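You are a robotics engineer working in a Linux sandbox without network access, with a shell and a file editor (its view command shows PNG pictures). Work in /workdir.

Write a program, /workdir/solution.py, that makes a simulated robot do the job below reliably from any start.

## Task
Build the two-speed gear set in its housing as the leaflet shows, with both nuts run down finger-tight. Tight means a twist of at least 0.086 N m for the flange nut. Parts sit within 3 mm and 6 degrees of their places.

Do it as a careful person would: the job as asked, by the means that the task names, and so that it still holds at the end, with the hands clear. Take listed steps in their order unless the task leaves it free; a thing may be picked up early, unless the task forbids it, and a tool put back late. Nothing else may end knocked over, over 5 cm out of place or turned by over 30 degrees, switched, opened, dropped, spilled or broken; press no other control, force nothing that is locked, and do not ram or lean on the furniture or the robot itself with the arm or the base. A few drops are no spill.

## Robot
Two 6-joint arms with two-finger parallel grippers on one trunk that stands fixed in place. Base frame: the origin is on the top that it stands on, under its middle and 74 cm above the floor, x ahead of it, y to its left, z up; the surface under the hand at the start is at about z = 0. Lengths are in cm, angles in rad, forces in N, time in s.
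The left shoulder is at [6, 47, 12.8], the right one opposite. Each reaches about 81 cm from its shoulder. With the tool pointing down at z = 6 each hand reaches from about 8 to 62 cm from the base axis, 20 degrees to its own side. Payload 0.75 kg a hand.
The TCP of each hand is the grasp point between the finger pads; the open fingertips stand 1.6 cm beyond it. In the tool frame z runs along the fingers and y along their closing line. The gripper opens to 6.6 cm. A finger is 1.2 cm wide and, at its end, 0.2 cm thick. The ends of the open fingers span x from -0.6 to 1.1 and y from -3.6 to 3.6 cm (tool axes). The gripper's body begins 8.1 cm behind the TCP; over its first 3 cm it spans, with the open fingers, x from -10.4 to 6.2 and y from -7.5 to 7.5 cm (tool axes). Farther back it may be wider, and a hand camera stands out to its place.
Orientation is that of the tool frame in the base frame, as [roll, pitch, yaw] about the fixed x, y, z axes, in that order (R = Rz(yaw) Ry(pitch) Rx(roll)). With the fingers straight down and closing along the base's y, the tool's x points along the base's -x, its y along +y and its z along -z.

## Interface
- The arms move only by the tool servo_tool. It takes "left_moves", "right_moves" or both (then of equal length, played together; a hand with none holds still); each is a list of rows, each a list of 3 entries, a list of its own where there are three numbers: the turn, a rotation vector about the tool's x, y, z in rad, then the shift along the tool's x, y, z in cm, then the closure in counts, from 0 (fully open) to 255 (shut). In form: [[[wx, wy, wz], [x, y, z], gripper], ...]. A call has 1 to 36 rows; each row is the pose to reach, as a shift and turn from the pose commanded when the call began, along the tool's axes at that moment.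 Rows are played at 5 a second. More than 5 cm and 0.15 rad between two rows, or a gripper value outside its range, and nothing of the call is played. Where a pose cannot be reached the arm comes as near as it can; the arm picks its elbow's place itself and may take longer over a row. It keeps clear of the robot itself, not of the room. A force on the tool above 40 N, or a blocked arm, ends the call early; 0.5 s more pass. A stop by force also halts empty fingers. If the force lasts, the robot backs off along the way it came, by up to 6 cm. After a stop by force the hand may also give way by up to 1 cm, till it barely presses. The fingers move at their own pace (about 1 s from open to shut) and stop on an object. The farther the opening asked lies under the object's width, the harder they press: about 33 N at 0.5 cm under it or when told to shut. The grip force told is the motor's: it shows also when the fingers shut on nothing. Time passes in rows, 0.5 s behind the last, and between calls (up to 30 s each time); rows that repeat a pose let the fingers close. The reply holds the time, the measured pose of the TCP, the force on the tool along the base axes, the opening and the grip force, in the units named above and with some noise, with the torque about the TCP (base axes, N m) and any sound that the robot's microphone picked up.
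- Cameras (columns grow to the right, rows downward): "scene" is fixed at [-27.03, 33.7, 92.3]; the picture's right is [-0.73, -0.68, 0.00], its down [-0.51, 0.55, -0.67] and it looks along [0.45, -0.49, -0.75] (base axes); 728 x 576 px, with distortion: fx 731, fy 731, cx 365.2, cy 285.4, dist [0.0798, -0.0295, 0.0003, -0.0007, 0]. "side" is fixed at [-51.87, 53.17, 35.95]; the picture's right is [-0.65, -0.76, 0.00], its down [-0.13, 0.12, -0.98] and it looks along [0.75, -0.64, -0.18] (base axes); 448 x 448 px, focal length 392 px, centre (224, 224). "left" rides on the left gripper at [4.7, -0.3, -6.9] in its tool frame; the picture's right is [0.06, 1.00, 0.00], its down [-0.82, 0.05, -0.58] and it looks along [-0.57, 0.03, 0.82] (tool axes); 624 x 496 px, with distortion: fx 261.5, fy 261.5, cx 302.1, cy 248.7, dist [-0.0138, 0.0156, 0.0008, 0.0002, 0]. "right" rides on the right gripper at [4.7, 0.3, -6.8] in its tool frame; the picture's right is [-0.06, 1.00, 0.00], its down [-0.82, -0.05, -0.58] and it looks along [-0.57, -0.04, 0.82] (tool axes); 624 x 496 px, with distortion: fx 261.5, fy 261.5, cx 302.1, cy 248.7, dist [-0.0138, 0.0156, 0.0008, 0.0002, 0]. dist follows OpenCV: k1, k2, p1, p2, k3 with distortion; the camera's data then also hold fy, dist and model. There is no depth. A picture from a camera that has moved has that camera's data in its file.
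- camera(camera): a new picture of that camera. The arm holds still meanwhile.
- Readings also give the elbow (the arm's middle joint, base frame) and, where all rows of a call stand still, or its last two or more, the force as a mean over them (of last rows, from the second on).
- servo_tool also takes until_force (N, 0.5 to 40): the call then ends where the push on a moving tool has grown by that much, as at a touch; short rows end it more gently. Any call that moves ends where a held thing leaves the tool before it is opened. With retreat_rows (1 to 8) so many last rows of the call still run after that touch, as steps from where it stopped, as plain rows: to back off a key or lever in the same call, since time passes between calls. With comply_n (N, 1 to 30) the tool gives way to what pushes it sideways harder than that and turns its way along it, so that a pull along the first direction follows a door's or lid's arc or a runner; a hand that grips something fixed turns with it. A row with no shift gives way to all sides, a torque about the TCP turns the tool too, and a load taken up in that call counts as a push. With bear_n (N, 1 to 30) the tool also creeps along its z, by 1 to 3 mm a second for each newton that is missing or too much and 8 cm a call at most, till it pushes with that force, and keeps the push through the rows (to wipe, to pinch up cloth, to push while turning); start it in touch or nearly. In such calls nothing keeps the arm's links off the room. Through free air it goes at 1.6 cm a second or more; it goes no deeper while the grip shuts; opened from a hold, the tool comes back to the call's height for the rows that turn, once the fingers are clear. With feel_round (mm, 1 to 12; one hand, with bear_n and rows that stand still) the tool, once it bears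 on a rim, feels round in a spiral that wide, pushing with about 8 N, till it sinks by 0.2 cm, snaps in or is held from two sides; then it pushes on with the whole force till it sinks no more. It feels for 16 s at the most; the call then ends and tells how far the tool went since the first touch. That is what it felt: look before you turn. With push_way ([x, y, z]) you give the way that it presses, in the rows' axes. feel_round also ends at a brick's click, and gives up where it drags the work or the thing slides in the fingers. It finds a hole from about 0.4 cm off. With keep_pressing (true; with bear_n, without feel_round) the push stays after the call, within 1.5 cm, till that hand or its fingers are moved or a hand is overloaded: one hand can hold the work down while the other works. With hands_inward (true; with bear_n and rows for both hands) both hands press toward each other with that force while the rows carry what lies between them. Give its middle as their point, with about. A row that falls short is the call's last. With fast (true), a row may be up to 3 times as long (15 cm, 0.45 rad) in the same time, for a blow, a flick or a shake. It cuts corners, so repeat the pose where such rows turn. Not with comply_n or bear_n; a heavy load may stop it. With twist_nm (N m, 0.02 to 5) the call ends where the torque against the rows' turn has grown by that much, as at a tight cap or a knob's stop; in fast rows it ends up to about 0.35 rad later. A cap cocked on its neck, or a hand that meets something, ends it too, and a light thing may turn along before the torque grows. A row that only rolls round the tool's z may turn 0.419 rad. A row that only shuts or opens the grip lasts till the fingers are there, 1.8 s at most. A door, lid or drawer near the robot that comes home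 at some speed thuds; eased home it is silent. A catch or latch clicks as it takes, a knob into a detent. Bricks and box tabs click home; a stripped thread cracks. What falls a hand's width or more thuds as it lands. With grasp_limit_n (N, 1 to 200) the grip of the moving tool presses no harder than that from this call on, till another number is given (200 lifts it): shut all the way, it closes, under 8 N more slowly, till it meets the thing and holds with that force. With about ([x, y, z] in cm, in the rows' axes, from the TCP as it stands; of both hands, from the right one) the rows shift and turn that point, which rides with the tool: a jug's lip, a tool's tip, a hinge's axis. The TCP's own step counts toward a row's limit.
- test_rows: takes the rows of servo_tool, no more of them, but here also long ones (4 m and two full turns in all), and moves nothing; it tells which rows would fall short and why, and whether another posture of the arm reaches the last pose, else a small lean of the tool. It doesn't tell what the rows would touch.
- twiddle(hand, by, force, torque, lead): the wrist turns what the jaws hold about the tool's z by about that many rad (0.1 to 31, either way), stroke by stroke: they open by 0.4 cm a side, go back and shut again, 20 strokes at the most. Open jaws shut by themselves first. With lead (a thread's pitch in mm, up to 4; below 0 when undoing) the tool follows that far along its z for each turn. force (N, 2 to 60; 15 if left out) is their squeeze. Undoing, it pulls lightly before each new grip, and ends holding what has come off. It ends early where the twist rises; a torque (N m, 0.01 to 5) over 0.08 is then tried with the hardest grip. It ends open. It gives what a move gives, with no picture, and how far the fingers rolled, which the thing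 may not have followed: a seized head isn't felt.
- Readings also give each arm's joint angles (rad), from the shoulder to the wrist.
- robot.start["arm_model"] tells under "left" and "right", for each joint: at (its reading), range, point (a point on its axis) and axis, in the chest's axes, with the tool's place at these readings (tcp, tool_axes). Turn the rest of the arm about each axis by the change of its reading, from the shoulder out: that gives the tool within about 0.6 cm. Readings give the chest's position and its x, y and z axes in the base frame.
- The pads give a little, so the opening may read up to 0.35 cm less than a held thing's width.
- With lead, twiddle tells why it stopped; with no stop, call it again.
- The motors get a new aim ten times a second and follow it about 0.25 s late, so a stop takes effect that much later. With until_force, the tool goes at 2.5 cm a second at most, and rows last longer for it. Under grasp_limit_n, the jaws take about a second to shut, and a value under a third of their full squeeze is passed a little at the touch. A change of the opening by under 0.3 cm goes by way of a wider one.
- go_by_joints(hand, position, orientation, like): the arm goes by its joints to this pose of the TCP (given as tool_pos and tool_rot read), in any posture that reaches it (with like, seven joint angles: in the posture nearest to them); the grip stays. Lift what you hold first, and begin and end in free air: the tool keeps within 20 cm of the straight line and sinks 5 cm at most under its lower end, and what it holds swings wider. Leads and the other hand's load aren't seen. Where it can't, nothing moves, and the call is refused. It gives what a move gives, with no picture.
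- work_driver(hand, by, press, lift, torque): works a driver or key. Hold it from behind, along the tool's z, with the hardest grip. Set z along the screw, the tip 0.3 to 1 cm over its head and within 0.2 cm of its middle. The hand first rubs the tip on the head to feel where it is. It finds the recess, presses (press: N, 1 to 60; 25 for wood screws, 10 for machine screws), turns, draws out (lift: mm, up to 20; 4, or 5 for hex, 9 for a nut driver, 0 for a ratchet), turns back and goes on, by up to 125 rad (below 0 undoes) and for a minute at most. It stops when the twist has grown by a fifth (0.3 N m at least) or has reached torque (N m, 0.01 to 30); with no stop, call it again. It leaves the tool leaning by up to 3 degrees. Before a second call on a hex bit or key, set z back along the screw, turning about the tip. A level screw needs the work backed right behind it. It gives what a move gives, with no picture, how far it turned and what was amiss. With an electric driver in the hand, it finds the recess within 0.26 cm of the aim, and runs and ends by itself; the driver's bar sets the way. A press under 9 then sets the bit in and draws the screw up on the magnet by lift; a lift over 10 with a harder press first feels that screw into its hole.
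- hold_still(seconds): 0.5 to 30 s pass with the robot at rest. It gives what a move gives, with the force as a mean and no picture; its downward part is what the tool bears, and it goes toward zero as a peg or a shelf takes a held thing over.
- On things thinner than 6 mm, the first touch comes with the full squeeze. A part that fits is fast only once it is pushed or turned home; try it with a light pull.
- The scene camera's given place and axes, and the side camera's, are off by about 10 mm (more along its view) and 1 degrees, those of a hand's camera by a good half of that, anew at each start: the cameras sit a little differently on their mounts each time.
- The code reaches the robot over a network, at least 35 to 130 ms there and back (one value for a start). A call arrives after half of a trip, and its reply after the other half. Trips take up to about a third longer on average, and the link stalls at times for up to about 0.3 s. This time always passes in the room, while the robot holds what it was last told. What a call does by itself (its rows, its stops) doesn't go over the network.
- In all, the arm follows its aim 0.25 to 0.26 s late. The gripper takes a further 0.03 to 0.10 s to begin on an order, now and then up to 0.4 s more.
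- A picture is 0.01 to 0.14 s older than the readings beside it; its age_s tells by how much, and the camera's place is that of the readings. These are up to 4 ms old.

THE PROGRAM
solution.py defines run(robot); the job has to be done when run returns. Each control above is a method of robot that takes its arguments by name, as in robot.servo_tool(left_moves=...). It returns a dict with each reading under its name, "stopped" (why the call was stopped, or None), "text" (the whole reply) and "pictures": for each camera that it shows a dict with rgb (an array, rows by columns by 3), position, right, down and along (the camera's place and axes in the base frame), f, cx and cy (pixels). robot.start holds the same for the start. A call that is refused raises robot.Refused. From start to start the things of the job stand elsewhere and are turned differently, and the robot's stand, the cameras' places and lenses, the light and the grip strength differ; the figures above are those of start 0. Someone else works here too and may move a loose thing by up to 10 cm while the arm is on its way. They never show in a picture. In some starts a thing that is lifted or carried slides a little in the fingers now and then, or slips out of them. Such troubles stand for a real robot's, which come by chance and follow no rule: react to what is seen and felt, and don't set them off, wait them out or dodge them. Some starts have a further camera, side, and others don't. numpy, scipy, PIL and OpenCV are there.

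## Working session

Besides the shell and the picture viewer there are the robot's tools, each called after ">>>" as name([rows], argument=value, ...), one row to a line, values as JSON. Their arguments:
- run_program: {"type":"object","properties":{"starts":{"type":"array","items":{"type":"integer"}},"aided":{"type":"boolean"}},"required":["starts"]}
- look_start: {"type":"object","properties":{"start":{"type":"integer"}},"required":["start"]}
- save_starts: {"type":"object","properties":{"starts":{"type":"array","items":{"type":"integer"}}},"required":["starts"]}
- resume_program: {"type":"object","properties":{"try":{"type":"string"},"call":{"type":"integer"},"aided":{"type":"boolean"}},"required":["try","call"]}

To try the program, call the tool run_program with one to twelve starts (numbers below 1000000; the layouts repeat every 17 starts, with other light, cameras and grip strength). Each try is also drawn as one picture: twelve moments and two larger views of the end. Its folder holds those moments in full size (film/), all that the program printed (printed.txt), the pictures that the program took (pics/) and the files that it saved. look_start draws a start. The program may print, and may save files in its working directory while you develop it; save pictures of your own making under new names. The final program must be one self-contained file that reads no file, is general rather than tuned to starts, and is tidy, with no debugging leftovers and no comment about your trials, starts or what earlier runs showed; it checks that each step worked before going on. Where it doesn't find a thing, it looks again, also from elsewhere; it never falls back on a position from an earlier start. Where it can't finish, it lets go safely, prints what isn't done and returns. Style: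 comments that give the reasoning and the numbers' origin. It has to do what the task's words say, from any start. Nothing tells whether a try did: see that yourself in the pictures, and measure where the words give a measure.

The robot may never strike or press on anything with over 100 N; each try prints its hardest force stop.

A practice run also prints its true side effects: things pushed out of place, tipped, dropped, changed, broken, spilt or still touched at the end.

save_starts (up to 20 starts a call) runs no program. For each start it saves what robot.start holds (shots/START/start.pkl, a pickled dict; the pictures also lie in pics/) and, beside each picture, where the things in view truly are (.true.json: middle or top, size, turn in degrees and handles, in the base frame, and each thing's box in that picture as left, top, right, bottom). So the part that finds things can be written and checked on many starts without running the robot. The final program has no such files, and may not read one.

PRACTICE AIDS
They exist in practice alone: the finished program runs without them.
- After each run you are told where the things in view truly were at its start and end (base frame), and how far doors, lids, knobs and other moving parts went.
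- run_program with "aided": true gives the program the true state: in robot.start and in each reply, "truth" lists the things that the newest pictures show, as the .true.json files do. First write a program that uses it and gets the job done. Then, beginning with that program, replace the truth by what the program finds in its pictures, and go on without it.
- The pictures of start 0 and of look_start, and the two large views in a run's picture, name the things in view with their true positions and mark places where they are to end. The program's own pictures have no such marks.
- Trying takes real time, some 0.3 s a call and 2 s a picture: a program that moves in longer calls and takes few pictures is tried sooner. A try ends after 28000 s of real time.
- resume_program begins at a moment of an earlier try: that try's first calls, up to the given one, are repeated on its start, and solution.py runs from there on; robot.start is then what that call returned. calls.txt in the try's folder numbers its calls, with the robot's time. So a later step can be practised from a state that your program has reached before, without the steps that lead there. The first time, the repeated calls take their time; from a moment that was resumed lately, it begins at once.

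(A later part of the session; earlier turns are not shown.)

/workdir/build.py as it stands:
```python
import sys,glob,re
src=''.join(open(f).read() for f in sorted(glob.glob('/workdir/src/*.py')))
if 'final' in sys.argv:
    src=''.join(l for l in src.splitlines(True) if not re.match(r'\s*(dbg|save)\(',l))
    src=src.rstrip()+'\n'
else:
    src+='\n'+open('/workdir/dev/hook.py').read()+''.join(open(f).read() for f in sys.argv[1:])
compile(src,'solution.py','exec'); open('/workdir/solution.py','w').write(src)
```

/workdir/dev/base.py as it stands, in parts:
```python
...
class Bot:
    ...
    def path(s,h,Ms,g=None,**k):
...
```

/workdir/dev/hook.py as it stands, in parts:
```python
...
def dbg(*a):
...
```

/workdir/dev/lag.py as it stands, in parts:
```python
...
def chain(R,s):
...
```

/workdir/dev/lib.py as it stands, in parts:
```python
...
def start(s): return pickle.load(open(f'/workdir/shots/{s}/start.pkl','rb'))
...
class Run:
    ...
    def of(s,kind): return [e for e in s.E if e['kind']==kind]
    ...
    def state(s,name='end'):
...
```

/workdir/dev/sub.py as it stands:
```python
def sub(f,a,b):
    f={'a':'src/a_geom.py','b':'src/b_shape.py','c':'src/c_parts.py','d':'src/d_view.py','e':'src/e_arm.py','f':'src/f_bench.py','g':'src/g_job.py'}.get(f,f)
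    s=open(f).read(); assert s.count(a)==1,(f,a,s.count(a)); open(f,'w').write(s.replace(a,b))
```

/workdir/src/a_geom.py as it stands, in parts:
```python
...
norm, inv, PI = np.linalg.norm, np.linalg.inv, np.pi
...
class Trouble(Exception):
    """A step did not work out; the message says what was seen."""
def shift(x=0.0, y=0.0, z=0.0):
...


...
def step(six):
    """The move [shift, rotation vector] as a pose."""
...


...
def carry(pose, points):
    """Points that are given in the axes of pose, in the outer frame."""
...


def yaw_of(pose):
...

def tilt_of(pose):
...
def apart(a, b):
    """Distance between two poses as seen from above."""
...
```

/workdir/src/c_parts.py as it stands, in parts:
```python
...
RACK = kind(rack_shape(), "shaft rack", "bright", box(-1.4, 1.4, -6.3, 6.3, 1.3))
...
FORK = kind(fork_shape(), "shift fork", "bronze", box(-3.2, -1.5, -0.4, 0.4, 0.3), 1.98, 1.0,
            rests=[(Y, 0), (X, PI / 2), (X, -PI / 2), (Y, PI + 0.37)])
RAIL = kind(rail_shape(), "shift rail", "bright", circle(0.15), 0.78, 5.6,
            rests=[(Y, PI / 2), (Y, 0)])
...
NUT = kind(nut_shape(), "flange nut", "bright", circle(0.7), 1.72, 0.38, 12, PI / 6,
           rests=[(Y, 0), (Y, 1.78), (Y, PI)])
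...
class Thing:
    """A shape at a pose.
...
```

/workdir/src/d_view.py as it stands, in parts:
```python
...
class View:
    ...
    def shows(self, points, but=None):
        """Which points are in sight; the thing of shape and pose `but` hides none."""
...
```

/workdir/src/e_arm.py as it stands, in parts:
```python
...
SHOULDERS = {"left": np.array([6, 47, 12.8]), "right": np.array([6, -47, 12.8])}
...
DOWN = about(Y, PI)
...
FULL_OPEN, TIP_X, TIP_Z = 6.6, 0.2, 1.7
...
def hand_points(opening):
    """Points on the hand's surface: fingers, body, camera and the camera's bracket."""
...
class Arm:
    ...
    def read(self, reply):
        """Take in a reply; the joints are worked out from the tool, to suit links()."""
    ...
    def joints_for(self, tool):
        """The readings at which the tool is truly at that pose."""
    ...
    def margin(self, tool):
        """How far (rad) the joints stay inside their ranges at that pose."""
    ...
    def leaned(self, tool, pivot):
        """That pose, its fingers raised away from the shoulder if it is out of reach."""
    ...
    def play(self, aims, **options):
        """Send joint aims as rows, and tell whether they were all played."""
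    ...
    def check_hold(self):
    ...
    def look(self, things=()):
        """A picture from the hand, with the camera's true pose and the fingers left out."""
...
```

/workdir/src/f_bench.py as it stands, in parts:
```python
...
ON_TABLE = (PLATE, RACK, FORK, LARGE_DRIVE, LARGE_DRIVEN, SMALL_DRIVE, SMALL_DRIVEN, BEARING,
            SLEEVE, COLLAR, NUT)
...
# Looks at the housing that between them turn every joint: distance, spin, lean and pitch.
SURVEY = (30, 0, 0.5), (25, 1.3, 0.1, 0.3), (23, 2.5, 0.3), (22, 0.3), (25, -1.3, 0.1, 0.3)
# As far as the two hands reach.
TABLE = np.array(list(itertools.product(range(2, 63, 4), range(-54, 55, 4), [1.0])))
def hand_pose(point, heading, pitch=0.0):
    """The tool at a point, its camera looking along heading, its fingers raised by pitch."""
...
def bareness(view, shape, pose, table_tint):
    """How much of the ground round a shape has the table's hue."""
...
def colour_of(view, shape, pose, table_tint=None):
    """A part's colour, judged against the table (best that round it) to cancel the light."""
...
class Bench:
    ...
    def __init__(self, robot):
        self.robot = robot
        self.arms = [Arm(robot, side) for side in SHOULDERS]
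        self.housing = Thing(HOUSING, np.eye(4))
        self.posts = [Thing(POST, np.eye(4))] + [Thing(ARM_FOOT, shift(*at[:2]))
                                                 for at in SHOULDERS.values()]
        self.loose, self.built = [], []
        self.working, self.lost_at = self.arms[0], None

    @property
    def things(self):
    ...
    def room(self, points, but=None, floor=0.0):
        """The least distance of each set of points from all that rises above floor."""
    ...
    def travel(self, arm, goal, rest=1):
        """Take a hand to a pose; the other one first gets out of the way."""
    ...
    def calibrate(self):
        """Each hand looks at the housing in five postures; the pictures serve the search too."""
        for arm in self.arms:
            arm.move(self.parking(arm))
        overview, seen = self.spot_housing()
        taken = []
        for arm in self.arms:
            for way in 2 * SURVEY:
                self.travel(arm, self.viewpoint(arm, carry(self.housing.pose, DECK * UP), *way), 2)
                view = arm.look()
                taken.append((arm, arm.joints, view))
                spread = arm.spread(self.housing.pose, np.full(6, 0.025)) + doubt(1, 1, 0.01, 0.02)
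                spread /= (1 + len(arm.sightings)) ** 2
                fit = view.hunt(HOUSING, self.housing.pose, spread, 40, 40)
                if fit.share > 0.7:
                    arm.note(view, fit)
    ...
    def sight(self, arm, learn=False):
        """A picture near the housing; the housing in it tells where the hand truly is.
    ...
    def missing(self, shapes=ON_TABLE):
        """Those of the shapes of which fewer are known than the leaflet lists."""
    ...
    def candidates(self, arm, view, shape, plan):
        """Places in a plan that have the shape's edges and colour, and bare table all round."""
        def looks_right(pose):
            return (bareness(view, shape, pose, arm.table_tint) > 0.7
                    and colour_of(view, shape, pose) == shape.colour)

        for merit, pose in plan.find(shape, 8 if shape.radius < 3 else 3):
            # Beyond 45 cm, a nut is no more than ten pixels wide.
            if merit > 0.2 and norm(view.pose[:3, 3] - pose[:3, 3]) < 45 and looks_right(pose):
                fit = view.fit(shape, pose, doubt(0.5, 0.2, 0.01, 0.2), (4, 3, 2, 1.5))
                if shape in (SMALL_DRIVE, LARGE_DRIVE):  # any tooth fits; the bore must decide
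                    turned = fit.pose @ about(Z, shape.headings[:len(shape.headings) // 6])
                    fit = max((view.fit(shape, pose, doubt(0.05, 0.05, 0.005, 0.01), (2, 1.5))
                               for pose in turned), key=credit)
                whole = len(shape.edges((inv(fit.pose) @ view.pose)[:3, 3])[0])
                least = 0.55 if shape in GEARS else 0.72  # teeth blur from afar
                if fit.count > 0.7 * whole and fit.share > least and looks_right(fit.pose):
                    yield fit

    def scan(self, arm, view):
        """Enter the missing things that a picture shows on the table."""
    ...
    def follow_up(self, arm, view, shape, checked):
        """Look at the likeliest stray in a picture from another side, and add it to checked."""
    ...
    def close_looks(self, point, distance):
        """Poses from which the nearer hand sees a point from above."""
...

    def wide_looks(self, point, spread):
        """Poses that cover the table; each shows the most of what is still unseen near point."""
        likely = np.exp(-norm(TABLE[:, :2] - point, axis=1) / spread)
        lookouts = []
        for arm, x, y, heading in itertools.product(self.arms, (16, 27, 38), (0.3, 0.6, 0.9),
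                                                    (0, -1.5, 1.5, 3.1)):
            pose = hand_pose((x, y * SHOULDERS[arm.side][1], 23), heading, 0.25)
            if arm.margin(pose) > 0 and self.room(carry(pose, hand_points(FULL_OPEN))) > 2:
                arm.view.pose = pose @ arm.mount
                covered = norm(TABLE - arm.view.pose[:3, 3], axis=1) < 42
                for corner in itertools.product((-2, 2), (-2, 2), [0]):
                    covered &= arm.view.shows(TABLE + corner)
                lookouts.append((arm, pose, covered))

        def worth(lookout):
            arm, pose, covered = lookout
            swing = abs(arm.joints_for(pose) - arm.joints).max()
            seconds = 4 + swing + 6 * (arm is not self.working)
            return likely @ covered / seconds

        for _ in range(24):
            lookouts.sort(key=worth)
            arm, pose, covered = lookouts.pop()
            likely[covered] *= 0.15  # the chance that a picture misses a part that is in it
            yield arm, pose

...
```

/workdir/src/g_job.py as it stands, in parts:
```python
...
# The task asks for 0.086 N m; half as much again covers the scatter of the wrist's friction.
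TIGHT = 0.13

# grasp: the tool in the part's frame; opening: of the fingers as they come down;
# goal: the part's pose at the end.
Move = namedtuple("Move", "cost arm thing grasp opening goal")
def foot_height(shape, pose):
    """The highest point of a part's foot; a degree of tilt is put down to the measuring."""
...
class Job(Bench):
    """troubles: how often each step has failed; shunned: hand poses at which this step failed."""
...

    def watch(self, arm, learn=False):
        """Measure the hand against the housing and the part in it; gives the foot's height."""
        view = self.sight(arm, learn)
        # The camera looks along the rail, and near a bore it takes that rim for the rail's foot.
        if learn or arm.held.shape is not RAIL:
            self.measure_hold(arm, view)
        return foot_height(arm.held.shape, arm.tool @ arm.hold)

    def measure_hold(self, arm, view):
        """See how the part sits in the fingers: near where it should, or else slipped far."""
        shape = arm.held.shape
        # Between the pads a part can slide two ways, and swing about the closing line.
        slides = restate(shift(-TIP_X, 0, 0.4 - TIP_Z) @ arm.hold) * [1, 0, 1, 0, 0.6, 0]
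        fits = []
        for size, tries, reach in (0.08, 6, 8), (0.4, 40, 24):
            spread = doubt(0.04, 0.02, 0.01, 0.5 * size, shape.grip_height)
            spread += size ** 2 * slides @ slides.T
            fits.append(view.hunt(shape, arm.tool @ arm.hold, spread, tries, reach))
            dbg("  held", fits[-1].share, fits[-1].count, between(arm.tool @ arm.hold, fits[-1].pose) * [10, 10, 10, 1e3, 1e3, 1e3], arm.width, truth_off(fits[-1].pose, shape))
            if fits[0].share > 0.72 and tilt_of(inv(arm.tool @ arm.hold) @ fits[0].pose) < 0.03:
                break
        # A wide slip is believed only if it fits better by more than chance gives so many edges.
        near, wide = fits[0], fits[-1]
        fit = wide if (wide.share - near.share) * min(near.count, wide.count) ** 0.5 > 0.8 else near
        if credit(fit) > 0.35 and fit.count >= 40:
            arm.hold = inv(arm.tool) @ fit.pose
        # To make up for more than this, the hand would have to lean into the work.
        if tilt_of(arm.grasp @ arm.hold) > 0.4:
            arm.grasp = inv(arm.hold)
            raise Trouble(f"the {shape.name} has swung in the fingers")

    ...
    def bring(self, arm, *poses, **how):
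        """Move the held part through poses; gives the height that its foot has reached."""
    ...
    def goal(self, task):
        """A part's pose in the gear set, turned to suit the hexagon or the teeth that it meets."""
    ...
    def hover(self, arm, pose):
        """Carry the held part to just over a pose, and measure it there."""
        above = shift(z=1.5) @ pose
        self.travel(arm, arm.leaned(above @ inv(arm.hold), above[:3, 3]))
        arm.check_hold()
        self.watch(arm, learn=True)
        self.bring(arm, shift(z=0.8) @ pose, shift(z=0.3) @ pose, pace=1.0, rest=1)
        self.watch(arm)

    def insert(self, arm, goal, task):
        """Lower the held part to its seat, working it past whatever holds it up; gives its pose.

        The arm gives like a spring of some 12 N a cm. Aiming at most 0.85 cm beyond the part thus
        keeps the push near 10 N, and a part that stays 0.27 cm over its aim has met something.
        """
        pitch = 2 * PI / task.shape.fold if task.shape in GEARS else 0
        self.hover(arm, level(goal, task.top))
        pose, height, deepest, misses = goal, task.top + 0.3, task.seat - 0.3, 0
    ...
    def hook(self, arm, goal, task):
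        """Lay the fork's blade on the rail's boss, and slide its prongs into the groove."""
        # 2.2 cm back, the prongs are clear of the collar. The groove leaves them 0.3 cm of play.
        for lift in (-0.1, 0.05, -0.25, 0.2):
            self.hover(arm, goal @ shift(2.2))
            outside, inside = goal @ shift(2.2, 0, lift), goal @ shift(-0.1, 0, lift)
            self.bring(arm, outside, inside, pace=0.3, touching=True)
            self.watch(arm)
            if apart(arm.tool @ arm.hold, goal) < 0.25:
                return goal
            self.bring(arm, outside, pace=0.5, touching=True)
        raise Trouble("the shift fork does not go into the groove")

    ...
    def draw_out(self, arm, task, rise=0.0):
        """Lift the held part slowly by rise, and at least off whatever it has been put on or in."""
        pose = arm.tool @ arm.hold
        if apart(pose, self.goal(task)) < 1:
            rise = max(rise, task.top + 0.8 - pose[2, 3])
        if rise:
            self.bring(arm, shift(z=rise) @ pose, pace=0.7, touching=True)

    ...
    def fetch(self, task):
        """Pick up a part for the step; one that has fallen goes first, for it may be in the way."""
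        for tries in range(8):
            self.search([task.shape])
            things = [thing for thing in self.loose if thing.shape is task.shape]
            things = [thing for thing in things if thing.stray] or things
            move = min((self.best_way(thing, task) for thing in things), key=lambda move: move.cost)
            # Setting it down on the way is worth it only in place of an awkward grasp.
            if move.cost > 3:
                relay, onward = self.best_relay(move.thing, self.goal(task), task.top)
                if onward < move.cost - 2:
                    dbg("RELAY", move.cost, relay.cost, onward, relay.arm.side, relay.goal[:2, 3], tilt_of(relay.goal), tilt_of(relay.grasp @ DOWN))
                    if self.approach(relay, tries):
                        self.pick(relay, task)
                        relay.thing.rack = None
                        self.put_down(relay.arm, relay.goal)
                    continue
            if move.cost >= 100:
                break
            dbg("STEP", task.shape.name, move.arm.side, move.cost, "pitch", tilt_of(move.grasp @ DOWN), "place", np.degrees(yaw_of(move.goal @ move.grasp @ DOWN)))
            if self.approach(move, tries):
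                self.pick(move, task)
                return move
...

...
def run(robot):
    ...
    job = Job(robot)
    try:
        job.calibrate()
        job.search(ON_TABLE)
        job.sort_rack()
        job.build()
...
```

```bash
cd /workdir; cat > t.py <<'EOF'
exec(open('dev/sub.py').read())
s=open('src/f_bench.py').read()
i=s.index('    def wide_looks(')
s=s[:i]+'''    def lookouts(self):
        """Raised hand poses, with the chance that each finds a part at each place of the table.

        They are drawn anew each time, so that a second search looks from elsewhere.
        """
        for arm in 100 * self.arms:
            x, y, heading = self.dice.uniform((16, 0.2, -PI), (48, 0.9, PI))
            place = np.array([x, y * SHOULDERS[arm.side][1], 23])
            pose = arm.leaned(hand_pose(place, heading, 0.25), place)
            if arm.margin(pose) > 0 and self.room(carry(pose, hand_points(FULL_OPEN))) > 2:
                arm.view.pose = pose @ arm.mount
                # From 30 cm a nut is 17 pixels wide, which is enough; from 48 cm it is only 11.
                chance = np.clip((48 - norm(TABLE - arm.view.pose[:3, 3], axis=1)) / 20, 0, 0.85)
                for corner in itertools.product((-2, 2), (-2, 2), [0]):
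                    chance *= arm.view.shows(TABLE + corner)
                yield arm, pose, chance

    def wide_looks(self, point=(28, 0), spread=60):
        """Poses that cover the table; each shows the most of what is still unseen near point."""
        def worth(lookout):
            arm, pose, chance = lookout
            swing = abs(arm.joints_for(pose) - arm.joints).max()
            seconds = 4 + swing + 6 * (arm is not self.working)
            return likely @ chance / seconds

        likely = np.exp(-norm(TABLE[:, :2] - point, axis=1) / spread)
        lookouts = list(self.lookouts())
        for _ in range(24):  # enough to see every place from close by about twice
            lookouts.sort(key=worth)
            arm, pose, chance = lookouts.pop()
            likely *= 1 - chance
            yield arm, pose

    def look_over(self, arm, pose):
        arm.opening = FULL_OPEN
        self.travel(arm, pose)
        view = arm.look(self.things)
        self.scan(arm, view)
        return view

    def survey(self):
        """Look over the whole table; a part that does not show is searched for at its step."""
        for arm, pose in itertools.chain(self.wide_looks(), self.wide_looks()):
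            if not self.missing():
                return
            self.look_over(arm, pose)
        if self.missing([RACK]):
            raise Trouble("the shaft rack is nowhere to be seen")

    def search(self, shape):
        """Look for a part however it lies, first where it went missing, till it is found."""
        looks, checked = self.wide_looks(), []
        if self.lost_at is not None:
            looks = itertools.chain(self.close_looks(np.r_[self.lost_at, 0], 22),
                                    self.wide_looks(self.lost_at, 15))
        self.lost_at = None
        for count, (arm, pose) in enumerate(looks):
            view = self.look_over(arm, pose)
            if self.missing([shape]):
                self.follow_up(arm, view, shape, checked)
                # The longer nothing better turns up, the less it takes to convince.
                enough = max(0.46 - 0.015 * count, 0.28)
                clues = [clue for clue in checked if clue.evidence > enough]
                if clues:
                    best = max(clues, key=lambda clue: clue.evidence * clue.edges)
                    self.loose.append(Thing(shape, best.pose, stray=True))
                    checked = []
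            if not self.missing([shape]):
                return
        raise Trouble(f"the {shape.name} is nowhere to be seen")


'''
open('src/f_bench.py','w').write(s)
sub('f','''self.arms[0], None
''','''self.arms[0], None
        self.dice = np.random.default_rng(0)
''')
sub('f','''            return (bareness(view, shape, pose, arm.table_tint) > 0.7
                    and colour_of(view, shape, pose) == shape.colour)

''','''            return (bareness(view, shape, pose, arm.table_tint) > 0.7
                    and colour_of(view, shape, pose) in colours)

        # A nut's face mirrors whatever is behind it.
        colours = ("bright", "dark") if shape is NUT else (shape.colour,)
''')
sub('f','SURVEY = (30','POSTURES = (30'); sub('f','2 * SURVEY','2 * POSTURES')
sub('f','''            # Beyond 45 cm, a nut is no more than ten pixels wide.
''','''            # Beyond 45 cm there are too few pixels to tell the small parts apart.
''')
sub('g','''            self.search([task.shape])
''','''            if self.missing([task.shape]):
                self.search(task.shape)
''')
sub('g','job.search(ON_TABLE)','job.survey()')
s=open('src/g_job.py').read()
i=s.index('    def watch('); j=s.index('    def measure_hold(')
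s=s[:i]+'''    def watch(self, arm):
        """Measure the hand against the housing and the part in it; gives the foot's height."""
        view = self.sight(arm)
        if arm.held.shape is not RAIL:  # once its foot is hidden, too little of it shows
            self.measure_hold(arm, view)
        return foot_height(arm.held.shape, arm.tool @ arm.hold)

'''+s[j:]
i=s.index('        above = shift(z=1.5) @ pose\n'); j=s.index('    def insert(')
s=s[:i]+'''        above, close, gripped = shift(z=1.5) @ pose, shift(z=0.3) @ pose, arm.hold
        self.travel(arm, arm.leaned(above @ inv(arm.hold), above[:3, 3]))
        arm.check_hold()
        self.measure_hold(arm, self.sight(arm, learn=True))
        self.bring(arm, shift(z=0.5) @ close, close, pace=1.0, rest=1)
        if arm.held.shape is RAIL:
            # The camera looks along the rail, and may take a rim behind it for its foot. The rims
            # have moved on in the second picture, so the smaller of the two slips is believed.
            first, arm.hold = arm.hold, gripped
            self.measure_hold(arm, self.sight(arm))
            arm.hold = min(first, arm.hold, key=lambda hold: apart(hold, gripped))
            self.bring(arm, shift(z=0.5) @ close, close, pace=1.0, rest=1)
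        self.watch(arm)

'''+s[j:]
open('src/g_job.py','w').write(s)
sub('g','''        if apart(pose, self.goal(task)) < 1:
            rise = max(rise, task.top + 0.8 - pose[2, 3])
''','''        if apart(pose, self.goal(task)) < 1.7:
            rise = max(rise, task.top + 0.8 - pose[2, 3])
            if task.shape is FORK:  # out of the groove first, or the collar comes along
                pose = pose @ shift(UNHOOKED)
                self.bring(arm, pose, pace=0.5, touching=True)
''')
sub('g','''TIGHT = 0.13
''','''TIGHT = 0.13
# So far back from its seat, the fork's prongs are half a centimetre clear of the collar.
UNHOOKED = 2.2
''')
sub('g','''        # 2.2 cm back, the prongs are clear of the collar. The groove leaves them 0.3 cm of play.
''','''        # The groove leaves them 0.3 cm of play, so heights are tried in steps of half that.
''')
sub('g','goal @ shift(2.2))','goal @ shift(UNHOOKED))'); sub('g','shift(2.2, 0, lift)','shift(UNHOOKED, 0, lift)')
EOF
python t.py; cat > t2.py <<'EOF'
import sys; sys.path.insert(0,'dev')
exec(open('dev/lib.py').read())
R=Run('038_start127'); b=Run('038_start119').state(0); b.dice=np.random.default_rng(0)
for a in b.arms: a.view=R.view([e for e in R.of('look') if e['side']==a.side][0]); a.view.things=[b.housing]
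b.loose=[]
cnt=np.zeros(len(TABLE)); c2=cnt.copy(); t=time.time()
for k,(arm,pose) in enumerate(b.wide_looks()):
    arm.view.pose=pose@arm.mount; d=norm(TABLE-arm.view.pose[:3,3],axis=1); s=arm.view.shows(TABLE); cnt+=s&(d<35); c2+=s&(d<40)&(k<8); b.working=arm; arm.joints=arm.joints_for(pose)
    print(arm.side[0],pose[:2,3].round(),round(yaw_of(pose@DOWN),1),round(tilt_of(pose@DOWN),1),end='; ')
print(time.time()-t)
for x,r,r2 in zip(range(2,63,4),cnt.reshape(16,-1),c2.reshape(16,-1)): print('%2d'%x,''.join('%d'%min(c,9) for c in r),' ',''.join('%d'%min(c,9) for c in r2))
EOF
python t2.py
```

```text
l [21. 16.] -0.4 0.3; l [44. 20.] 0.1 0.3; l [19. 20.] 2.7 0.3; l [44. 17.] -2.4 0.3; r [ 31. -37.] 1.1 0.3; r [ 20. -23.] -3.1 0.3; r [ 47. -26.] 1.6 0.3; r [ 26. -39.] -1.5 0.3; r [ 44. -30.] -0.9 0.3; r [ 34. -10.] 1.7 0.3; r [ 17. -15.] 2.4 0.3; r [ 17. -36.] 2.6 0.3; l [44. 36.] 1.1 0.3; l [23. 32.] 1.2 0.3; l [21. 41.] 2.5 0.3; l [38. 20.] 1.3 0.3; l [47. 37.] 1.7 0.3; l [43. 11.] 1.5 0.2; l [16. 21.] -2.6 0.3; l [29. 16.] -2.6 0.3; r [ 46. -32.] 2.0 0.3; r [ 48. -18.] 2.1 0.3; r [ 44. -40.] -1.5 0.3; r [ 22. -40.] -2.1 0.3; 2.6899352073669434
 2 0111112111110000000010000000   0111101111110011101111000000
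 6 1123333322211100122211320000   1112211111111211111111100000
10 0233433232221101222233332100   1122211222112321111111110000
14 1224433323232232322233322110   1222212222112232211111100000
18 2223433332233322444433322111   1122212222212221222111111000
22 2222213332133333334444222211   1111112233212211112232111000
26 2235321321012224433334313111   1111111221000011221223321000
30 2333522430000025335444222111   1111211220000022222222221000
34 3343532440000023344334232101   1111211220000022222222110000
38 2334532343222124323332232210   1112211222200112222111111000
42 1134433333232134334422332210   1112211222111222233211111100
46 1134433333232233344322322210   1122211222112222222111111000
50 1133312323232213343222322210   0122211221111222221111111000
54 1112212333222112343212222100   0012111111111222221111010000
58 0111211333211102210011121100   0001000111111111211111000000
62 0011111332111001000000011100   0000000111110111111111000000
```

```bash
cd /workdir; cat > x.py <<'EOF'
_in=Job.inspect; _n=[0]
def inspect(s,arm):
    _in(s,arm)
    if s.built[-1].shape is FORK and not _n[0] and int(abs(s.robot.start['left_tool_pos'][0])*100)%3==1:
        _n[0]=1; dbg('DEVINTERRUPT'); s.built[-1].stray=True; s.loose.append(s.built.pop()); raise Trouble('dev: fork again')
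Job.inspect=inspect
EOF
python build.py x.py; python -c "import solution"; rm -rf runs/02[0-8]*/im runs/02[0-8]*/pics
```

```text
(no output)
```

>>> run_program(starts=[117,127,130,131,132,133,134,135,136,137], aided=true)

```text
start 117: the program ran to its end; ended at 827 s after 509 calls; force stops 0; side effects: none; picture: runs/039_start117/film.png
truly, at the start (base frame, cm): ball bearing middle [26.3, 17.7, 0.5], turned -66.0 degrees; ball bearing middle [25.7, 41.5, 0.5], turned 41.0 degrees; ball bearing middle [49.3, 14.7, 0.5], turned -120.0 degrees; ball bearing middle [21.4, 31.6, 0.5], turned -40.0 degrees; input shaft middle [41.0, 27.5, 5.0], turned -25.0 degrees; output shaft middle [41.0, 22.5, 5.0], turned -12.0 degrees; small drive gear middle [28.7, 31.0, 0.7], turned 87.0 degrees; large driven gear middle [12.4, -18.8, 0.7], turned 32.0 degrees; large drive gear middle [21.6, -20.2, 0.7], turned 57.0 degrees; small driven gear middle [6.3, 14.3, 0.7], turned 126.0 degrees; spacer sleeve middle [15.1, -5.5, 1.0], turned -38.0 degrees; grooved shift collar middle [47.9, -4.2, 1.0], turned -163.0 degrees; shift fork middle [24.0, -30.2, 1.2], turned -77.0 degrees; shift rail middle [41.0, 17.5, 3.8], turned 92.0 degrees; bearing plate middle [41.8, -19.4, 0.5], turned 10.0 degrees; flange nut middle [50.4, 21.8, 0.5], turned 91.0 degrees
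truly, at the end (base frame, cm): ball bearing middle [31.0, 2.1, 9.5], turned -8.0 degrees; ball bearing middle [31.0, 2.1, 2.4], turned 143.0 degrees; ball bearing middle [31.0, -2.1, 9.5], turned -135.0 degrees; input shaft middle [31.0, 2.1, 6.1], turned -30.0 degrees; output shaft middle [31.0, -2.0, 6.1], turned -72.0 degrees; small drive gear middle [31.0, 2.1, 4.2], turned 30.0 degrees; large driven gear middle [31.0, -2.0, 4.2], turned 100.0 degrees; large drive gear middle [31.0, 2.1, 7.6], turned 89.0 degrees; small driven gear middle [31.0, -2.0, 7.6], turned 75.0 degrees; spacer sleeve middle [31.0, 2.1, 5.9], turned -38.0 degrees; grooved shift collar middle [31.0, -2.0, 5.9], turned -132.0 degrees; shift fork middle [29.2, -3.8, 6.7], turned -133.0 degrees; shift rail middle [27.6, -5.5, 6.8], turned 104.0 degrees; bearing plate middle [29.8, 0.0, 9.0], turned -90.0 degrees; flange nut middle [31.0, -7.8, 10.0], turned 162.0 degrees; flange nut middle [31.0, 7.8, 10.0], turned -137.0 degrees
calls 509 sim 826.9 real 1070 cpu 87

start 127: the program ran to its end; ended at 921 s after 523 calls; force stops 0; side effects: none; picture: runs/039_start127/film.png
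truly, at the start (base frame, cm): ball bearing middle [26.2, 18.0, 0.5], turned 5.0 degrees; ball bearing middle [25.4, 6.5, 0.5], turned -168.0 degrees; ball bearing middle [50.5, 23.9, 0.5], turned -180.0 degrees; ball bearing middle [44.9, -4.7, 0.5], turned -1.0 degrees; input shaft middle [41.0, 17.5, 5.0], turned -25.0 degrees; output shaft middle [41.0, 12.5, 5.0], turned -12.0 degrees; small drive gear middle [19.9, 21.1, 0.7], turned -76.0 degrees; large driven gear middle [44.7, -18.8, 0.7], turned -98.0 degrees; large drive gear middle [24.9, -37.1, 0.7], turned 158.0 degrees; small driven gear middle [25.9, 25.2, 0.7], turned -80.0 degrees; spacer sleeve middle [18.1, -28.5, 1.0], turned 142.0 degrees; grooved shift collar middle [36.9, -49.7, 1.0], turned -78.0 degrees; shift fork middle [19.7, -47.3, 1.2], turned 83.0 degrees; shift rail middle [41.0, 7.5, 3.8], turned 92.0 degrees; bearing plate middle [40.2, -35.4, 0.5], turned -100.0 degrees; flange nut middle [52.1, 1.4, 0.5], turned -73.0 degrees
truly, at the end (base frame, cm): ball bearing middle [31.1, -12.1, 9.5], turned 37.0 degrees; ball bearing middle [31.0, -7.9, 2.4], turned -167.0 degrees; ball bearing middle [31.0, -8.0, 9.5], turned 164.0 degrees; ball bearing middle [31.0, -12.1, 2.4], turned -7.0 degrees; input shaft middle [31.0, -7.9, 6.1], turned -30.0 degrees; output shaft middle [31.0, -12.1, 6.1], turned -24.0 degrees; small drive gear middle [31.1, -8.0, 4.2], turned 150.0 degrees; large driven gear middle [31.1, -12.1, 4.2], turned -60.0 degrees; large drive gear middle [31.1, -8.0, 7.6], turned -150.0 degrees; small driven gear middle [31.1, -12.1, 7.6], turned -74.0 degrees; spacer sleeve middle [31.1, -7.9, 5.9], turned 142.0 degrees; grooved shift collar middle [31.1, -12.0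, 5.9], turned -2.0 degrees; shift fork middle [29.3, -13.8, 6.7], turned -135.0 degrees; shift rail middle [27.6, -15.5, 6.8], turned 77.0 degrees; bearing plate middle [29.9, -10.0, 9.0], turned -90.0 degrees; flange nut middle [31.0, -17.8, 10.0], turned -23.0 degrees
calls 523 sim 920.6 real 1171 cpu 104

start 130: the program ran to its end; ended at 677 s after 364 calls; force stops 0; side effects: none; picture: runs/039_start130/film.png
truly, at the start (base frame, cm): ball bearing middle [29.5, 23.8, 0.5], turned -164.0 degrees; ball bearing middle [19.6, 22.0, 0.5], turned -163.0 degrees; ball bearing middle [12.7, 6.1, 0.5], turned -67.0 degrees; ball bearing middle [41.9, 0.0, 0.5], turned -100.0 degrees; input shaft middle [41.0, 27.5, 5.0], turned -25.0 degrees; output shaft middle [41.0, 22.5, 5.0], turned -12.0 degrees; small drive gear middle [49.0, 19.4, 0.7], turned -120.0 degrees; large driven gear middle [22.4, -20.2, 0.7], turned -177.0 degrees; large drive gear middle [32.8, -23.9, 0.7], turned -52.0 degrees; small driven gear middle [50.6, 4.8, 0.7], turned 58.0 degrees; spacer sleeve middle [20.7, 12.1, 1.0], turned -59.0 degrees; grooved shift collar middle [43.1, -7.6, 1.0], turned -113.0 degrees; shift fork middle [23.5, -33.7, 1.2], turned -23.0 degrees; shift rail middle [41.0, 17.5, 3.8], turned 92.0 degrees; bearing plate middle [43.2, -26.4, 0.5], turned -92.0 degrees; flange nut middle [19.9, 7.0, 0.5], turned -170.0 degrees
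truly, at the end (base frame, cm): ball bearing middle [31.0, -2.1, 2.4], turned 150.0 degrees; ball bearing middle [31.0, 2.1, 2.4], turned -12.0 degrees; ball bearing middle [5.9, 4.2, 0.5], turned -67.0 degrees; ball bearing middle [31.0, 2.1, 9.5], turned -129.0 degrees; input shaft middle [31.0, 2.1, 6.1], turned -15.0 degrees; output shaft middle [31.0, -2.0, 6.1], turned -74.0 degrees; small drive gear middle [31.0, 2.1, 4.2], turned -136.0 degrees; large driven gear middle [30.9, -2.1, 4.2], turned -130.0 degrees; large drive gear middle [31.0, 2.1, 7.6], turned -15.0 degrees; small driven gear middle [31.0, -2.0, 7.6], turned -8.0 degrees; spacer sleeve middle [31.0, 2.1, 5.9], turned -178.0 degrees; grooved shift collar middle [31.0, -2.0, 5.9], turned -67.0 degrees; shift fork middle [29.2, -3.8, 6.7], turned -134.0 degrees; shift rail middle [27.6, -5.5, 6.8], turned 101.0 degrees; bearing plate middle [29.9, 0.0, 9.0], turned -90.0 degrees; flange nut middle [19.9, 7.0, 0.5], turned -170.0 degrees
Stopped: the hand was stopped on its way down to the ball bearing. Not fitted: ball bearing, flange nut, flange nut.
calls 364 sim 677.0 real 936 cpu 139

start 131: the program ran to its end; ended at 918 s after 542 calls; force stops 0; side effects: none; picture: runs/039_start131/film.png
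truly, at the start (base frame, cm): ball bearing middle [28.1, 24.2, 0.5], turned 76.0 degrees; ball bearing middle [19.8, 5.0, 0.5], turned -55.0 degrees; ball bearing middle [30.6, 40.1, 0.5], turned 118.0 degrees; ball bearing middle [22.2, 35.9, 0.5], turned -162.0 degrees; input shaft middle [41.0, 27.5, 5.0], turned -25.0 degrees; output shaft middle [41.0, 22.5, 5.0], turned -12.0 degrees; small drive gear middle [16.8, -6.9, 0.7], turned -10.0 degrees; large driven gear middle [3.5, -13.1, 0.7], turned -35.0 degrees; large drive gear middle [18.7, -34.4, 0.7], turned -175.0 degrees; small driven gear middle [42.2, -3.7, 0.7], turned 154.0 degrees; spacer sleeve middle [23.2, -14.9, 1.0], turned -115.0 degrees; grooved shift collar middle [36.3, -21.0, 1.0], turned -96.0 degrees; shift fork middle [35.6, -38.0, 1.2], turned 108.0 degrees; shift rail middle [41.0, 17.5, 3.8], turned 92.0 degrees; bearing plate middle [58.0, -32.2, 0.5], turned -152.0 degrees; flange nut middle [40.7, 8.5, 0.5], turned -37.0 degrees
truly, at the end (base frame, cm): ball bearing middle [30.9, 2.1, 9.5], turned 60.0 degrees; ball bearing middle [31.0, 2.1, 2.4], turned -25.0 degrees; ball bearing middle [31.0, -2.1, 2.4], turned -5.0 degrees; ball bearing middle [31.0, -2.1, 9.5], turned 123.0 degrees; input shaft middle [31.0, 2.1, 6.1], turned -14.0 degrees; output shaft middle [31.0, -2.1, 6.1], turned -76.0 degrees; small drive gear middle [31.0, 2.1, 4.2], turned -14.0 degrees; large driven gear middle [31.0, -2.1, 4.2], turned -31.0 degrees; large drive gear middle [30.9, 2.1, 7.6], turned -135.0 degrees; small driven gear middle [31.0, -2.1, 7.6], turned -128.0 degrees; spacer sleeve middle [30.9, 2.1, 5.9], turned -130.0 degrees; grooved shift collar middle [31.0, -2.0, 5.9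], turned -65.0 degrees; shift fork middle [29.2, -3.8, 6.7], turned -134.0 degrees; shift rail middle [27.6, -5.5, 6.8], turned 105.0 degrees; bearing plate middle [29.8, 0.0, 9.0], turned -90.0 degrees; flange nut middle [31.0, -7.8, 10.0], turned -141.0 degrees
calls 542 sim 918.5 real 1154 cpu 113

start 132: the program ran to its end; ended at 1296 s after 603 calls; force stops 0; side effects: none; picture: runs/039_start132/film.png
truly, at the start (base frame, cm): ball bearing middle [47.7, 8.7, 0.5], turned -51.0 degrees; ball bearing middle [32.9, 46.5, 0.5], turned 144.0 degrees; ball bearing middle [19.4, 15.4, 0.5], turned -162.0 degrees; ball bearing middle [21.2, 22.8, 0.5], turned -36.0 degrees; input shaft middle [41.0, 32.5, 5.0], turned -25.0 degrees; output shaft middle [41.0, 27.5, 5.0], turned -12.0 degrees; small drive gear middle [29.3, 37.7, 0.7], turned -34.0 degrees; large driven gear middle [21.1, -2.0, 0.7], turned 99.0 degrees; large drive gear middle [29.0, -17.2, 0.7], turned 80.0 degrees; small driven gear middle [10.8, 15.3, 0.7], turned 133.0 degrees; spacer sleeve middle [41.8, 14.3, 1.0], turned 37.0 degrees; grooved shift collar middle [9.6, -21.3, 1.0], turned -19.0 degrees; shift fork middle [16.2, -22.7, 1.2], turned 101.0 degrees; shift rail middle [41.0, 22.5, 3.8], turned 92.0 degrees; bearing plate middle [42.0, -29.7, 0.5], turned -175.0 degrees; flange nut middle [44.8, -5.0, 0.5], turned -27.0 degrees
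truly, at the end (base frame, cm): ball bearing middle [47.7, 8.7, 0.5], turned -51.0 degrees; ball bearing middle [31.0, 7.1, 2.4], turned 110.0 degrees; ball bearing middle [31.0, 7.1, 10.0], turned -129.0 degrees; ball bearing middle [31.0, 2.9, 2.4], turned -56.0 degrees; input shaft middle [31.1, 7.1, 6.1], turned -36.0 degrees; output shaft middle [31.0, 2.9, 6.1], turned -79.0 degrees; small drive gear middle [31.1, 7.1, 4.2], turned -100.0 degrees; large driven gear middle [31.0, 2.9, 4.2], turned -176.0 degrees; large drive gear middle [31.0, 7.1, 7.6], turned 146.0 degrees; small driven gear middle [31.0, 2.9, 7.6], turned 47.0 degrees; spacer sleeve middle [31.1, 7.0, 5.9], turned -23.0 degrees; grooved shift collar middle [31.0, 2.9, 5.9], turned 11.0 degrees; shift fork middle [29.2, 1.2, 6.7], turned -135.0 degrees; shift rail middle [27.6, -0.5, 6.8], turned 94.0 degrees; bearing plate middle [32.2, 5.0, 9.0], turned -90.0 degrees; flange nut middle [44.8, -5.0, 0.5], turned -28.0 degrees
Stopped: the ball bearing is not on its seat. Not fitted: ball bearing, ball bearing, flange nut, flange nut.
calls 603 sim 1296.2 real 1784 cpu 392

start 133: the program ran to its end; ended at 579 s after 341 calls; force stops 0; side effects: none; picture: runs/039_start133/film.png
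truly, at the start (base frame, cm): ball bearing middle [41.9, 29.7, 0.5], turned 125.0 degrees; ball bearing middle [47.6, 23.5, 0.5], turned 155.0 degrees; ball bearing middle [6.8, 11.5, 0.5], turned -169.0 degrees; ball bearing middle [23.7, 22.5, 0.5], turned 164.0 degrees; input shaft middle [41.0, 17.5, 5.0], turned -25.0 degrees; output shaft middle [41.0, 12.5, 5.0], turned -12.0 degrees; small drive gear middle [19.6, 4.2, 0.7], turned -109.0 degrees; large driven gear middle [16.2, -29.0, 0.7], turned -53.0 degrees; large drive gear middle [21.1, -4.0, 0.7], turned 47.0 degrees; small driven gear middle [11.2, 20.6, 0.7], turned -121.0 degrees; spacer sleeve middle [44.3, -16.4, 1.0], turned 118.0 degrees; grooved shift collar middle [28.6, -41.3, 1.0], turned -12.0 degrees; shift fork middle [45.5, -25.8, 1.2], turned -27.0 degrees; shift rail middle [41.0, 7.5, 3.8], turned 92.0 degrees; bearing plate middle [57.0, -40.2, 0.5], turned 5.0 degrees; flange nut middle [34.6, 9.6, 0.5], turned -89.0 degrees
truly, at the end (base frame, cm): ball bearing middle [31.0, -12.1, 2.4], turned 125.0 degrees; ball bearing middle [47.6, 23.5, 0.5], turned 155.0 degrees; ball bearing middle [6.8, 11.5, 0.5], turned -169.0 degrees; ball bearing middle [31.0, -7.9, 2.4], turned -63.0 degrees; input shaft middle [31.0, -7.9, 6.1], turned -30.0 degrees; output shaft middle [31.0, -12.0, 6.1], turned -42.0 degrees; small drive gear middle [31.0, -7.9, 4.2], turned -150.0 degrees; large driven gear middle [31.0, -12.0, 4.2], turned -40.0 degrees; large drive gear middle [31.0, -7.9, 7.6], turned -31.0 degrees; small driven gear middle [5.2, 3.6, 0.7], turned -59.0 degrees; grooved shift collar middle [31.0, -12.0, 5.9], turned 49.0 degrees; shift fork middle [29.2, -13.8, 6.7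], turned -134.0 degrees; shift rail middle [27.6, -15.5, 6.8], turned 77.0 degrees; bearing plate middle [57.0, -40.2, 0.5], turned 5.0 degrees; flange nut middle [34.6, 9.6, 0.5], turned -89.0 degrees; flange nut middle [49.6, 3.4, 0.5], turned -5.0 degrees
Stopped: the left arm was stopped on its way. Not fitted: small driven gear, bearing plate, ball bearing, ball bearing, flange nut, flange nut.
While standing back: the left arm was stopped on its way
While standing back: the left arm was stopped on its way
While standing back: the left arm was stopped on its way
calls 341 sim 579.4 real 824 cpu 112

start 134: the program ran to its end; ended at 901 s after 540 calls; force stops 0; side effects: none; picture: runs/039_start134/film.png
truly, at the start (base frame, cm): ball bearing middle [26.3, 17.7, 0.5], turned -66.0 degrees; ball bearing middle [25.7, 41.5, 0.5], turned 41.0 degrees; ball bearing middle [49.3, 14.7, 0.5], turned -120.0 degrees; ball bearing middle [21.4, 31.6, 0.5], turned -40.0 degrees; input shaft middle [41.0, 27.5, 5.0], turned -25.0 degrees; output shaft middle [41.0, 22.5, 5.0], turned -12.0 degrees; small drive gear middle [28.7, 31.0, 0.7], turned 87.0 degrees; large driven gear middle [12.4, -18.8, 0.7], turned 32.0 degrees; large drive gear middle [21.6, -20.2, 0.7], turned 57.0 degrees; small driven gear middle [6.3, 14.3, 0.7], turned 126.0 degrees; spacer sleeve middle [15.1, -5.5, 1.0], turned -38.0 degrees; grooved shift collar middle [47.9, -4.2, 1.0], turned -163.0 degrees; shift fork middle [24.0, -30.2, 1.2], turned -77.0 degrees; shift rail middle [41.0, 17.5, 3.8], turned 92.0 degrees; bearing plate middle [41.8, -19.4, 0.5], turned 10.0 degrees; flange nut middle [50.4, 21.8, 0.5], turned 91.0 degrees
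truly, at the end (base frame, cm): ball bearing middle [31.0, 2.1, 9.5], turned -8.0 degrees; ball bearing middle [31.0, 2.1, 2.4], turned 161.0 degrees; ball bearing middle [31.0, -2.1, 9.5], turned -135.0 degrees; ball bearing middle [31.0, -2.1, 2.4], turned -130.0 degrees; input shaft middle [31.0, 2.1, 6.1], turned -30.0 degrees; output shaft middle [31.0, -2.1, 6.1], turned -73.0 degrees; small drive gear middle [31.0, 2.1, 4.2], turned 30.0 degrees; large driven gear middle [31.0, -2.1, 4.2], turned 101.0 degrees; large drive gear middle [31.1, 2.1, 7.6], turned 90.0 degrees; small driven gear middle [31.0, -2.1, 7.6], turned 104.0 degrees; spacer sleeve middle [31.0, 2.1, 5.9], turned -112.0 degrees; grooved shift collar middle [31.0, -2.0, 5.9], turned -130.0 degrees; shift fork middle [29.2, -3.9, 6.7], turned -134.0 degrees; shift rail middle [27.6, -5.5, 6.8], turned 104.0 degrees; bearing plate middle [29.9, 0.0, 9.0], turned -90.0 degrees; flange nut middle [31.0, -7.8, 10.0], turned -81.0 degrees
calls 540 sim 901.4 real 1168 cpu 97

start 135: the program ran to its end; ended at 937 s after 549 calls; force stops 0; side effects: none; picture: runs/039_start135/film.png
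truly, at the start (base frame, cm): ball bearing middle [29.2, 33.0, 0.5], turned 121.0 degrees; ball bearing middle [19.5, 0.4, 0.5], turned -11.0 degrees; ball bearing middle [18.3, 31.8, 0.5], turned -62.0 degrees; ball bearing middle [7.9, 7.7, 0.5], turned -69.0 degrees; input shaft middle [41.0, 27.5, 5.0], turned -25.0 degrees; output shaft middle [41.0, 22.5, 5.0], turned -12.0 degrees; small drive gear middle [23.2, 21.8, 0.7], turned 67.0 degrees; large driven gear middle [35.1, -41.1, 0.7], turned 54.0 degrees; large drive gear middle [19.6, -29.0, 0.7], turned -109.0 degrees; small driven gear middle [48.2, 9.1, 0.7], turned -90.0 degrees; spacer sleeve middle [44.3, 3.6, 1.0], turned -30.0 degrees; grooved shift collar middle [57.3, -27.5, 1.0], turned 107.0 degrees; shift fork middle [28.8, -27.7, 1.2], turned 21.0 degrees; shift rail middle [41.0, 17.5, 3.8], turned 92.0 degrees; bearing plate middle [44.6, -18.6, 0.5], turned -73.0 degrees; flange nut middle [20.4, 12.7, 0.5], turned 12.0 degrees
truly, at the end (base frame, cm): ball bearing middle [31.0, -2.0, 2.4], turned 90.0 degrees; ball bearing middle [31.0, 2.1, 2.4], turned 80.0 degrees; ball bearing middle [31.0, 2.1, 9.5], turned -110.0 degrees; ball bearing middle [31.0, -2.1, 9.5], turned -54.0 degrees; input shaft middle [31.0, 2.1, 6.1], turned -29.0 degrees; output shaft middle [31.0, -2.0, 6.1], turned -73.0 degrees; small drive gear middle [31.0, 2.1, 4.2], turned -30.0 degrees; large driven gear middle [31.0, -2.0, 4.2], turned 119.0 degrees; large drive gear middle [31.0, 2.1, 7.6], turned -89.0 degrees; small driven gear middle [31.0, -2.0, 7.6], turned 13.0 degrees; spacer sleeve middle [31.0, 2.1, 5.9], turned -105.0 degrees; grooved shift collar middle [31.0, -2.0, 5.9], turned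 -117.0 degrees; shift fork middle [29.2, -3.8, 6.7], turned -135.0 degrees; shift rail middle [27.6, -5.5, 6.8], turned 106.0 degrees; bearing plate middle [29.9, 0.0, 9.0], turned -90.0 degrees; flange nut middle [31.0, -7.8, 10.0], turned -141.0 degrees
calls 549 sim 936.8 real 1179 cpu 104

start 136: the program ran to its end; ended at 885 s after 532 calls; force stops 0; side effects: none; picture: runs/039_start136/film.png
truly, at the start (base frame, cm): ball bearing middle [33.7, 12.5, 0.5], turned 6.0 degrees; ball bearing middle [39.9, -5.4, 0.5], turned 167.0 degrees; ball bearing middle [46.2, -4.6, 0.5], turned -174.0 degrees; ball bearing middle [14.3, -2.3, 0.5], turned 70.0 degrees; input shaft middle [41.0, 17.5, 5.0], turned -25.0 degrees; output shaft middle [41.0, 12.5, 5.0], turned -12.0 degrees; small drive gear middle [46.6, 27.0, 0.7], turned -127.0 degrees; large driven gear middle [16.5, -15.4, 0.7], turned -79.0 degrees; large drive gear middle [19.9, -40.3, 0.7], turned 95.0 degrees; small driven gear middle [46.3, 7.4, 0.7], turned -62.0 degrees; spacer sleeve middle [33.0, -42.8, 1.0], turned 106.0 degrees; grooved shift collar middle [46.2, -16.4, 1.0], turned -137.0 degrees; shift fork middle [6.8, -18.4, 1.2], turned -87.0 degrees; shift rail middle [41.0, 7.5, 3.8], turned 92.0 degrees; bearing plate middle [42.7, -39.6, 0.5], turned -90.0 degrees; flange nut middle [21.3, -27.6, 0.5], turned 98.0 degrees
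truly, at the end (base frame, cm): ball bearing middle [31.0, -12.0, 9.5], turned 7.0 degrees; ball bearing middle [31.0, -12.0, 2.4], turned -134.0 degrees; ball bearing middle [31.0, -7.9, 9.5], turned -174.0 degrees; ball bearing middle [31.0, -7.9, 2.4], turned 128.0 degrees; input shaft middle [31.0, -7.9, 6.1], turned -29.0 degrees; output shaft middle [31.0, -12.0, 6.1], turned 47.0 degrees; small drive gear middle [31.0, -7.9, 4.2], turned 91.0 degrees; large driven gear middle [31.0, -12.0, 4.2], turned -60.0 degrees; large drive gear middle [31.0, -7.9, 7.6], turned 151.0 degrees; small driven gear middle [31.0, -12.0, 7.6], turned 105.0 degrees; spacer sleeve middle [31.0, -7.9, 5.9], turned -164.0 degrees; grooved shift collar middle [31.0, -12.0, 5.9], turned -122.0 degrees; shift fork middle [29.2, -13.8, 6.7], turned -134.0 degrees; shift rail middle [27.6, -15.4, 6.8], turned 78.0 degrees; bearing plate middle [29.9, -9.9, 9.0], turned -90.0 degrees; flange nut middle [31.0, -2.2, 10.0], turned -74.0 degrees
calls 532 sim 885.0 real 1145 cpu 101

start 137: the program ran to its end; ended at 809 s after 492 calls; force stops 0; side effects: none; picture: runs/039_start137/film.png
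truly, at the start (base frame, cm): ball bearing middle [26.2, 33.5, 0.5], turned -130.0 degrees; ball bearing middle [35.1, 45.0, 0.5], turned 134.0 degrees; ball bearing middle [41.6, 28.2, 0.5], turned -51.0 degrees; ball bearing middle [6.3, 31.0, 0.5], turned 90.0 degrees; input shaft middle [36.0, 32.5, 5.0], turned -25.0 degrees; output shaft middle [36.0, 27.5, 5.0], turned -12.0 degrees; small drive gear middle [17.1, 27.2, 0.7], turned -16.0 degrees; large driven gear middle [15.7, -10.1, 0.7], turned -92.0 degrees; large drive gear middle [20.5, -29.0, 0.7], turned 56.0 degrees; small driven gear middle [35.7, 12.4, 0.7], turned -69.0 degrees; spacer sleeve middle [30.3, -23.6, 1.0], turned 48.0 degrees; grooved shift collar middle [36.9, -27.2, 1.0], turned -109.0 degrees; shift fork middle [44.0, -35.0, 1.2], turned 81.0 degrees; shift rail middle [36.0, 22.5, 3.8], turned 92.0 degrees; bearing plate middle [36.3, -6.8, 0.5], turned -103.0 degrees; flange nut middle [42.6, 15.9, 0.5], turned -120.0 degrees
truly, at the end (base frame, cm): ball bearing middle [26.0, 2.9, 2.4], turned 169.0 degrees; ball bearing middle [26.0, 7.1, 2.4], turned -153.0 degrees; ball bearing middle [26.0, 7.1, 9.5], turned -142.0 degrees; ball bearing middle [26.0, 2.9, 9.5], turned 148.0 degrees; input shaft middle [26.0, 7.1, 6.1], turned -30.0 degrees; output shaft middle [26.0, 2.9, 6.1], turned -72.0 degrees; small drive gear middle [26.0, 7.1, 4.2], turned -30.0 degrees; large driven gear middle [26.0, 3.0, 4.2], turned -80.0 degrees; large drive gear middle [26.0, 7.1, 7.6], turned 90.0 degrees; small driven gear middle [26.0, 2.9, 7.6], turned -135.0 degrees; spacer sleeve middle [26.0, 7.1, 5.9], turned 137.0 degrees; grooved shift collar middle [26.0, 3.0, 5.9], turned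 -19.0 degrees; shift fork middle [24.2, 1.2, 6.7], turned -135.0 degrees; shift rail middle [22.6, -0.5, 6.8], turned 93.0 degrees; bearing plate middle [24.9, 5.0, 9.0], turned -90.0 degrees; flange nut middle [26.0, -2.8, 10.0], turned 95.0 degrees
calls 492 sim 809.3 real 1064 cpu 87
```

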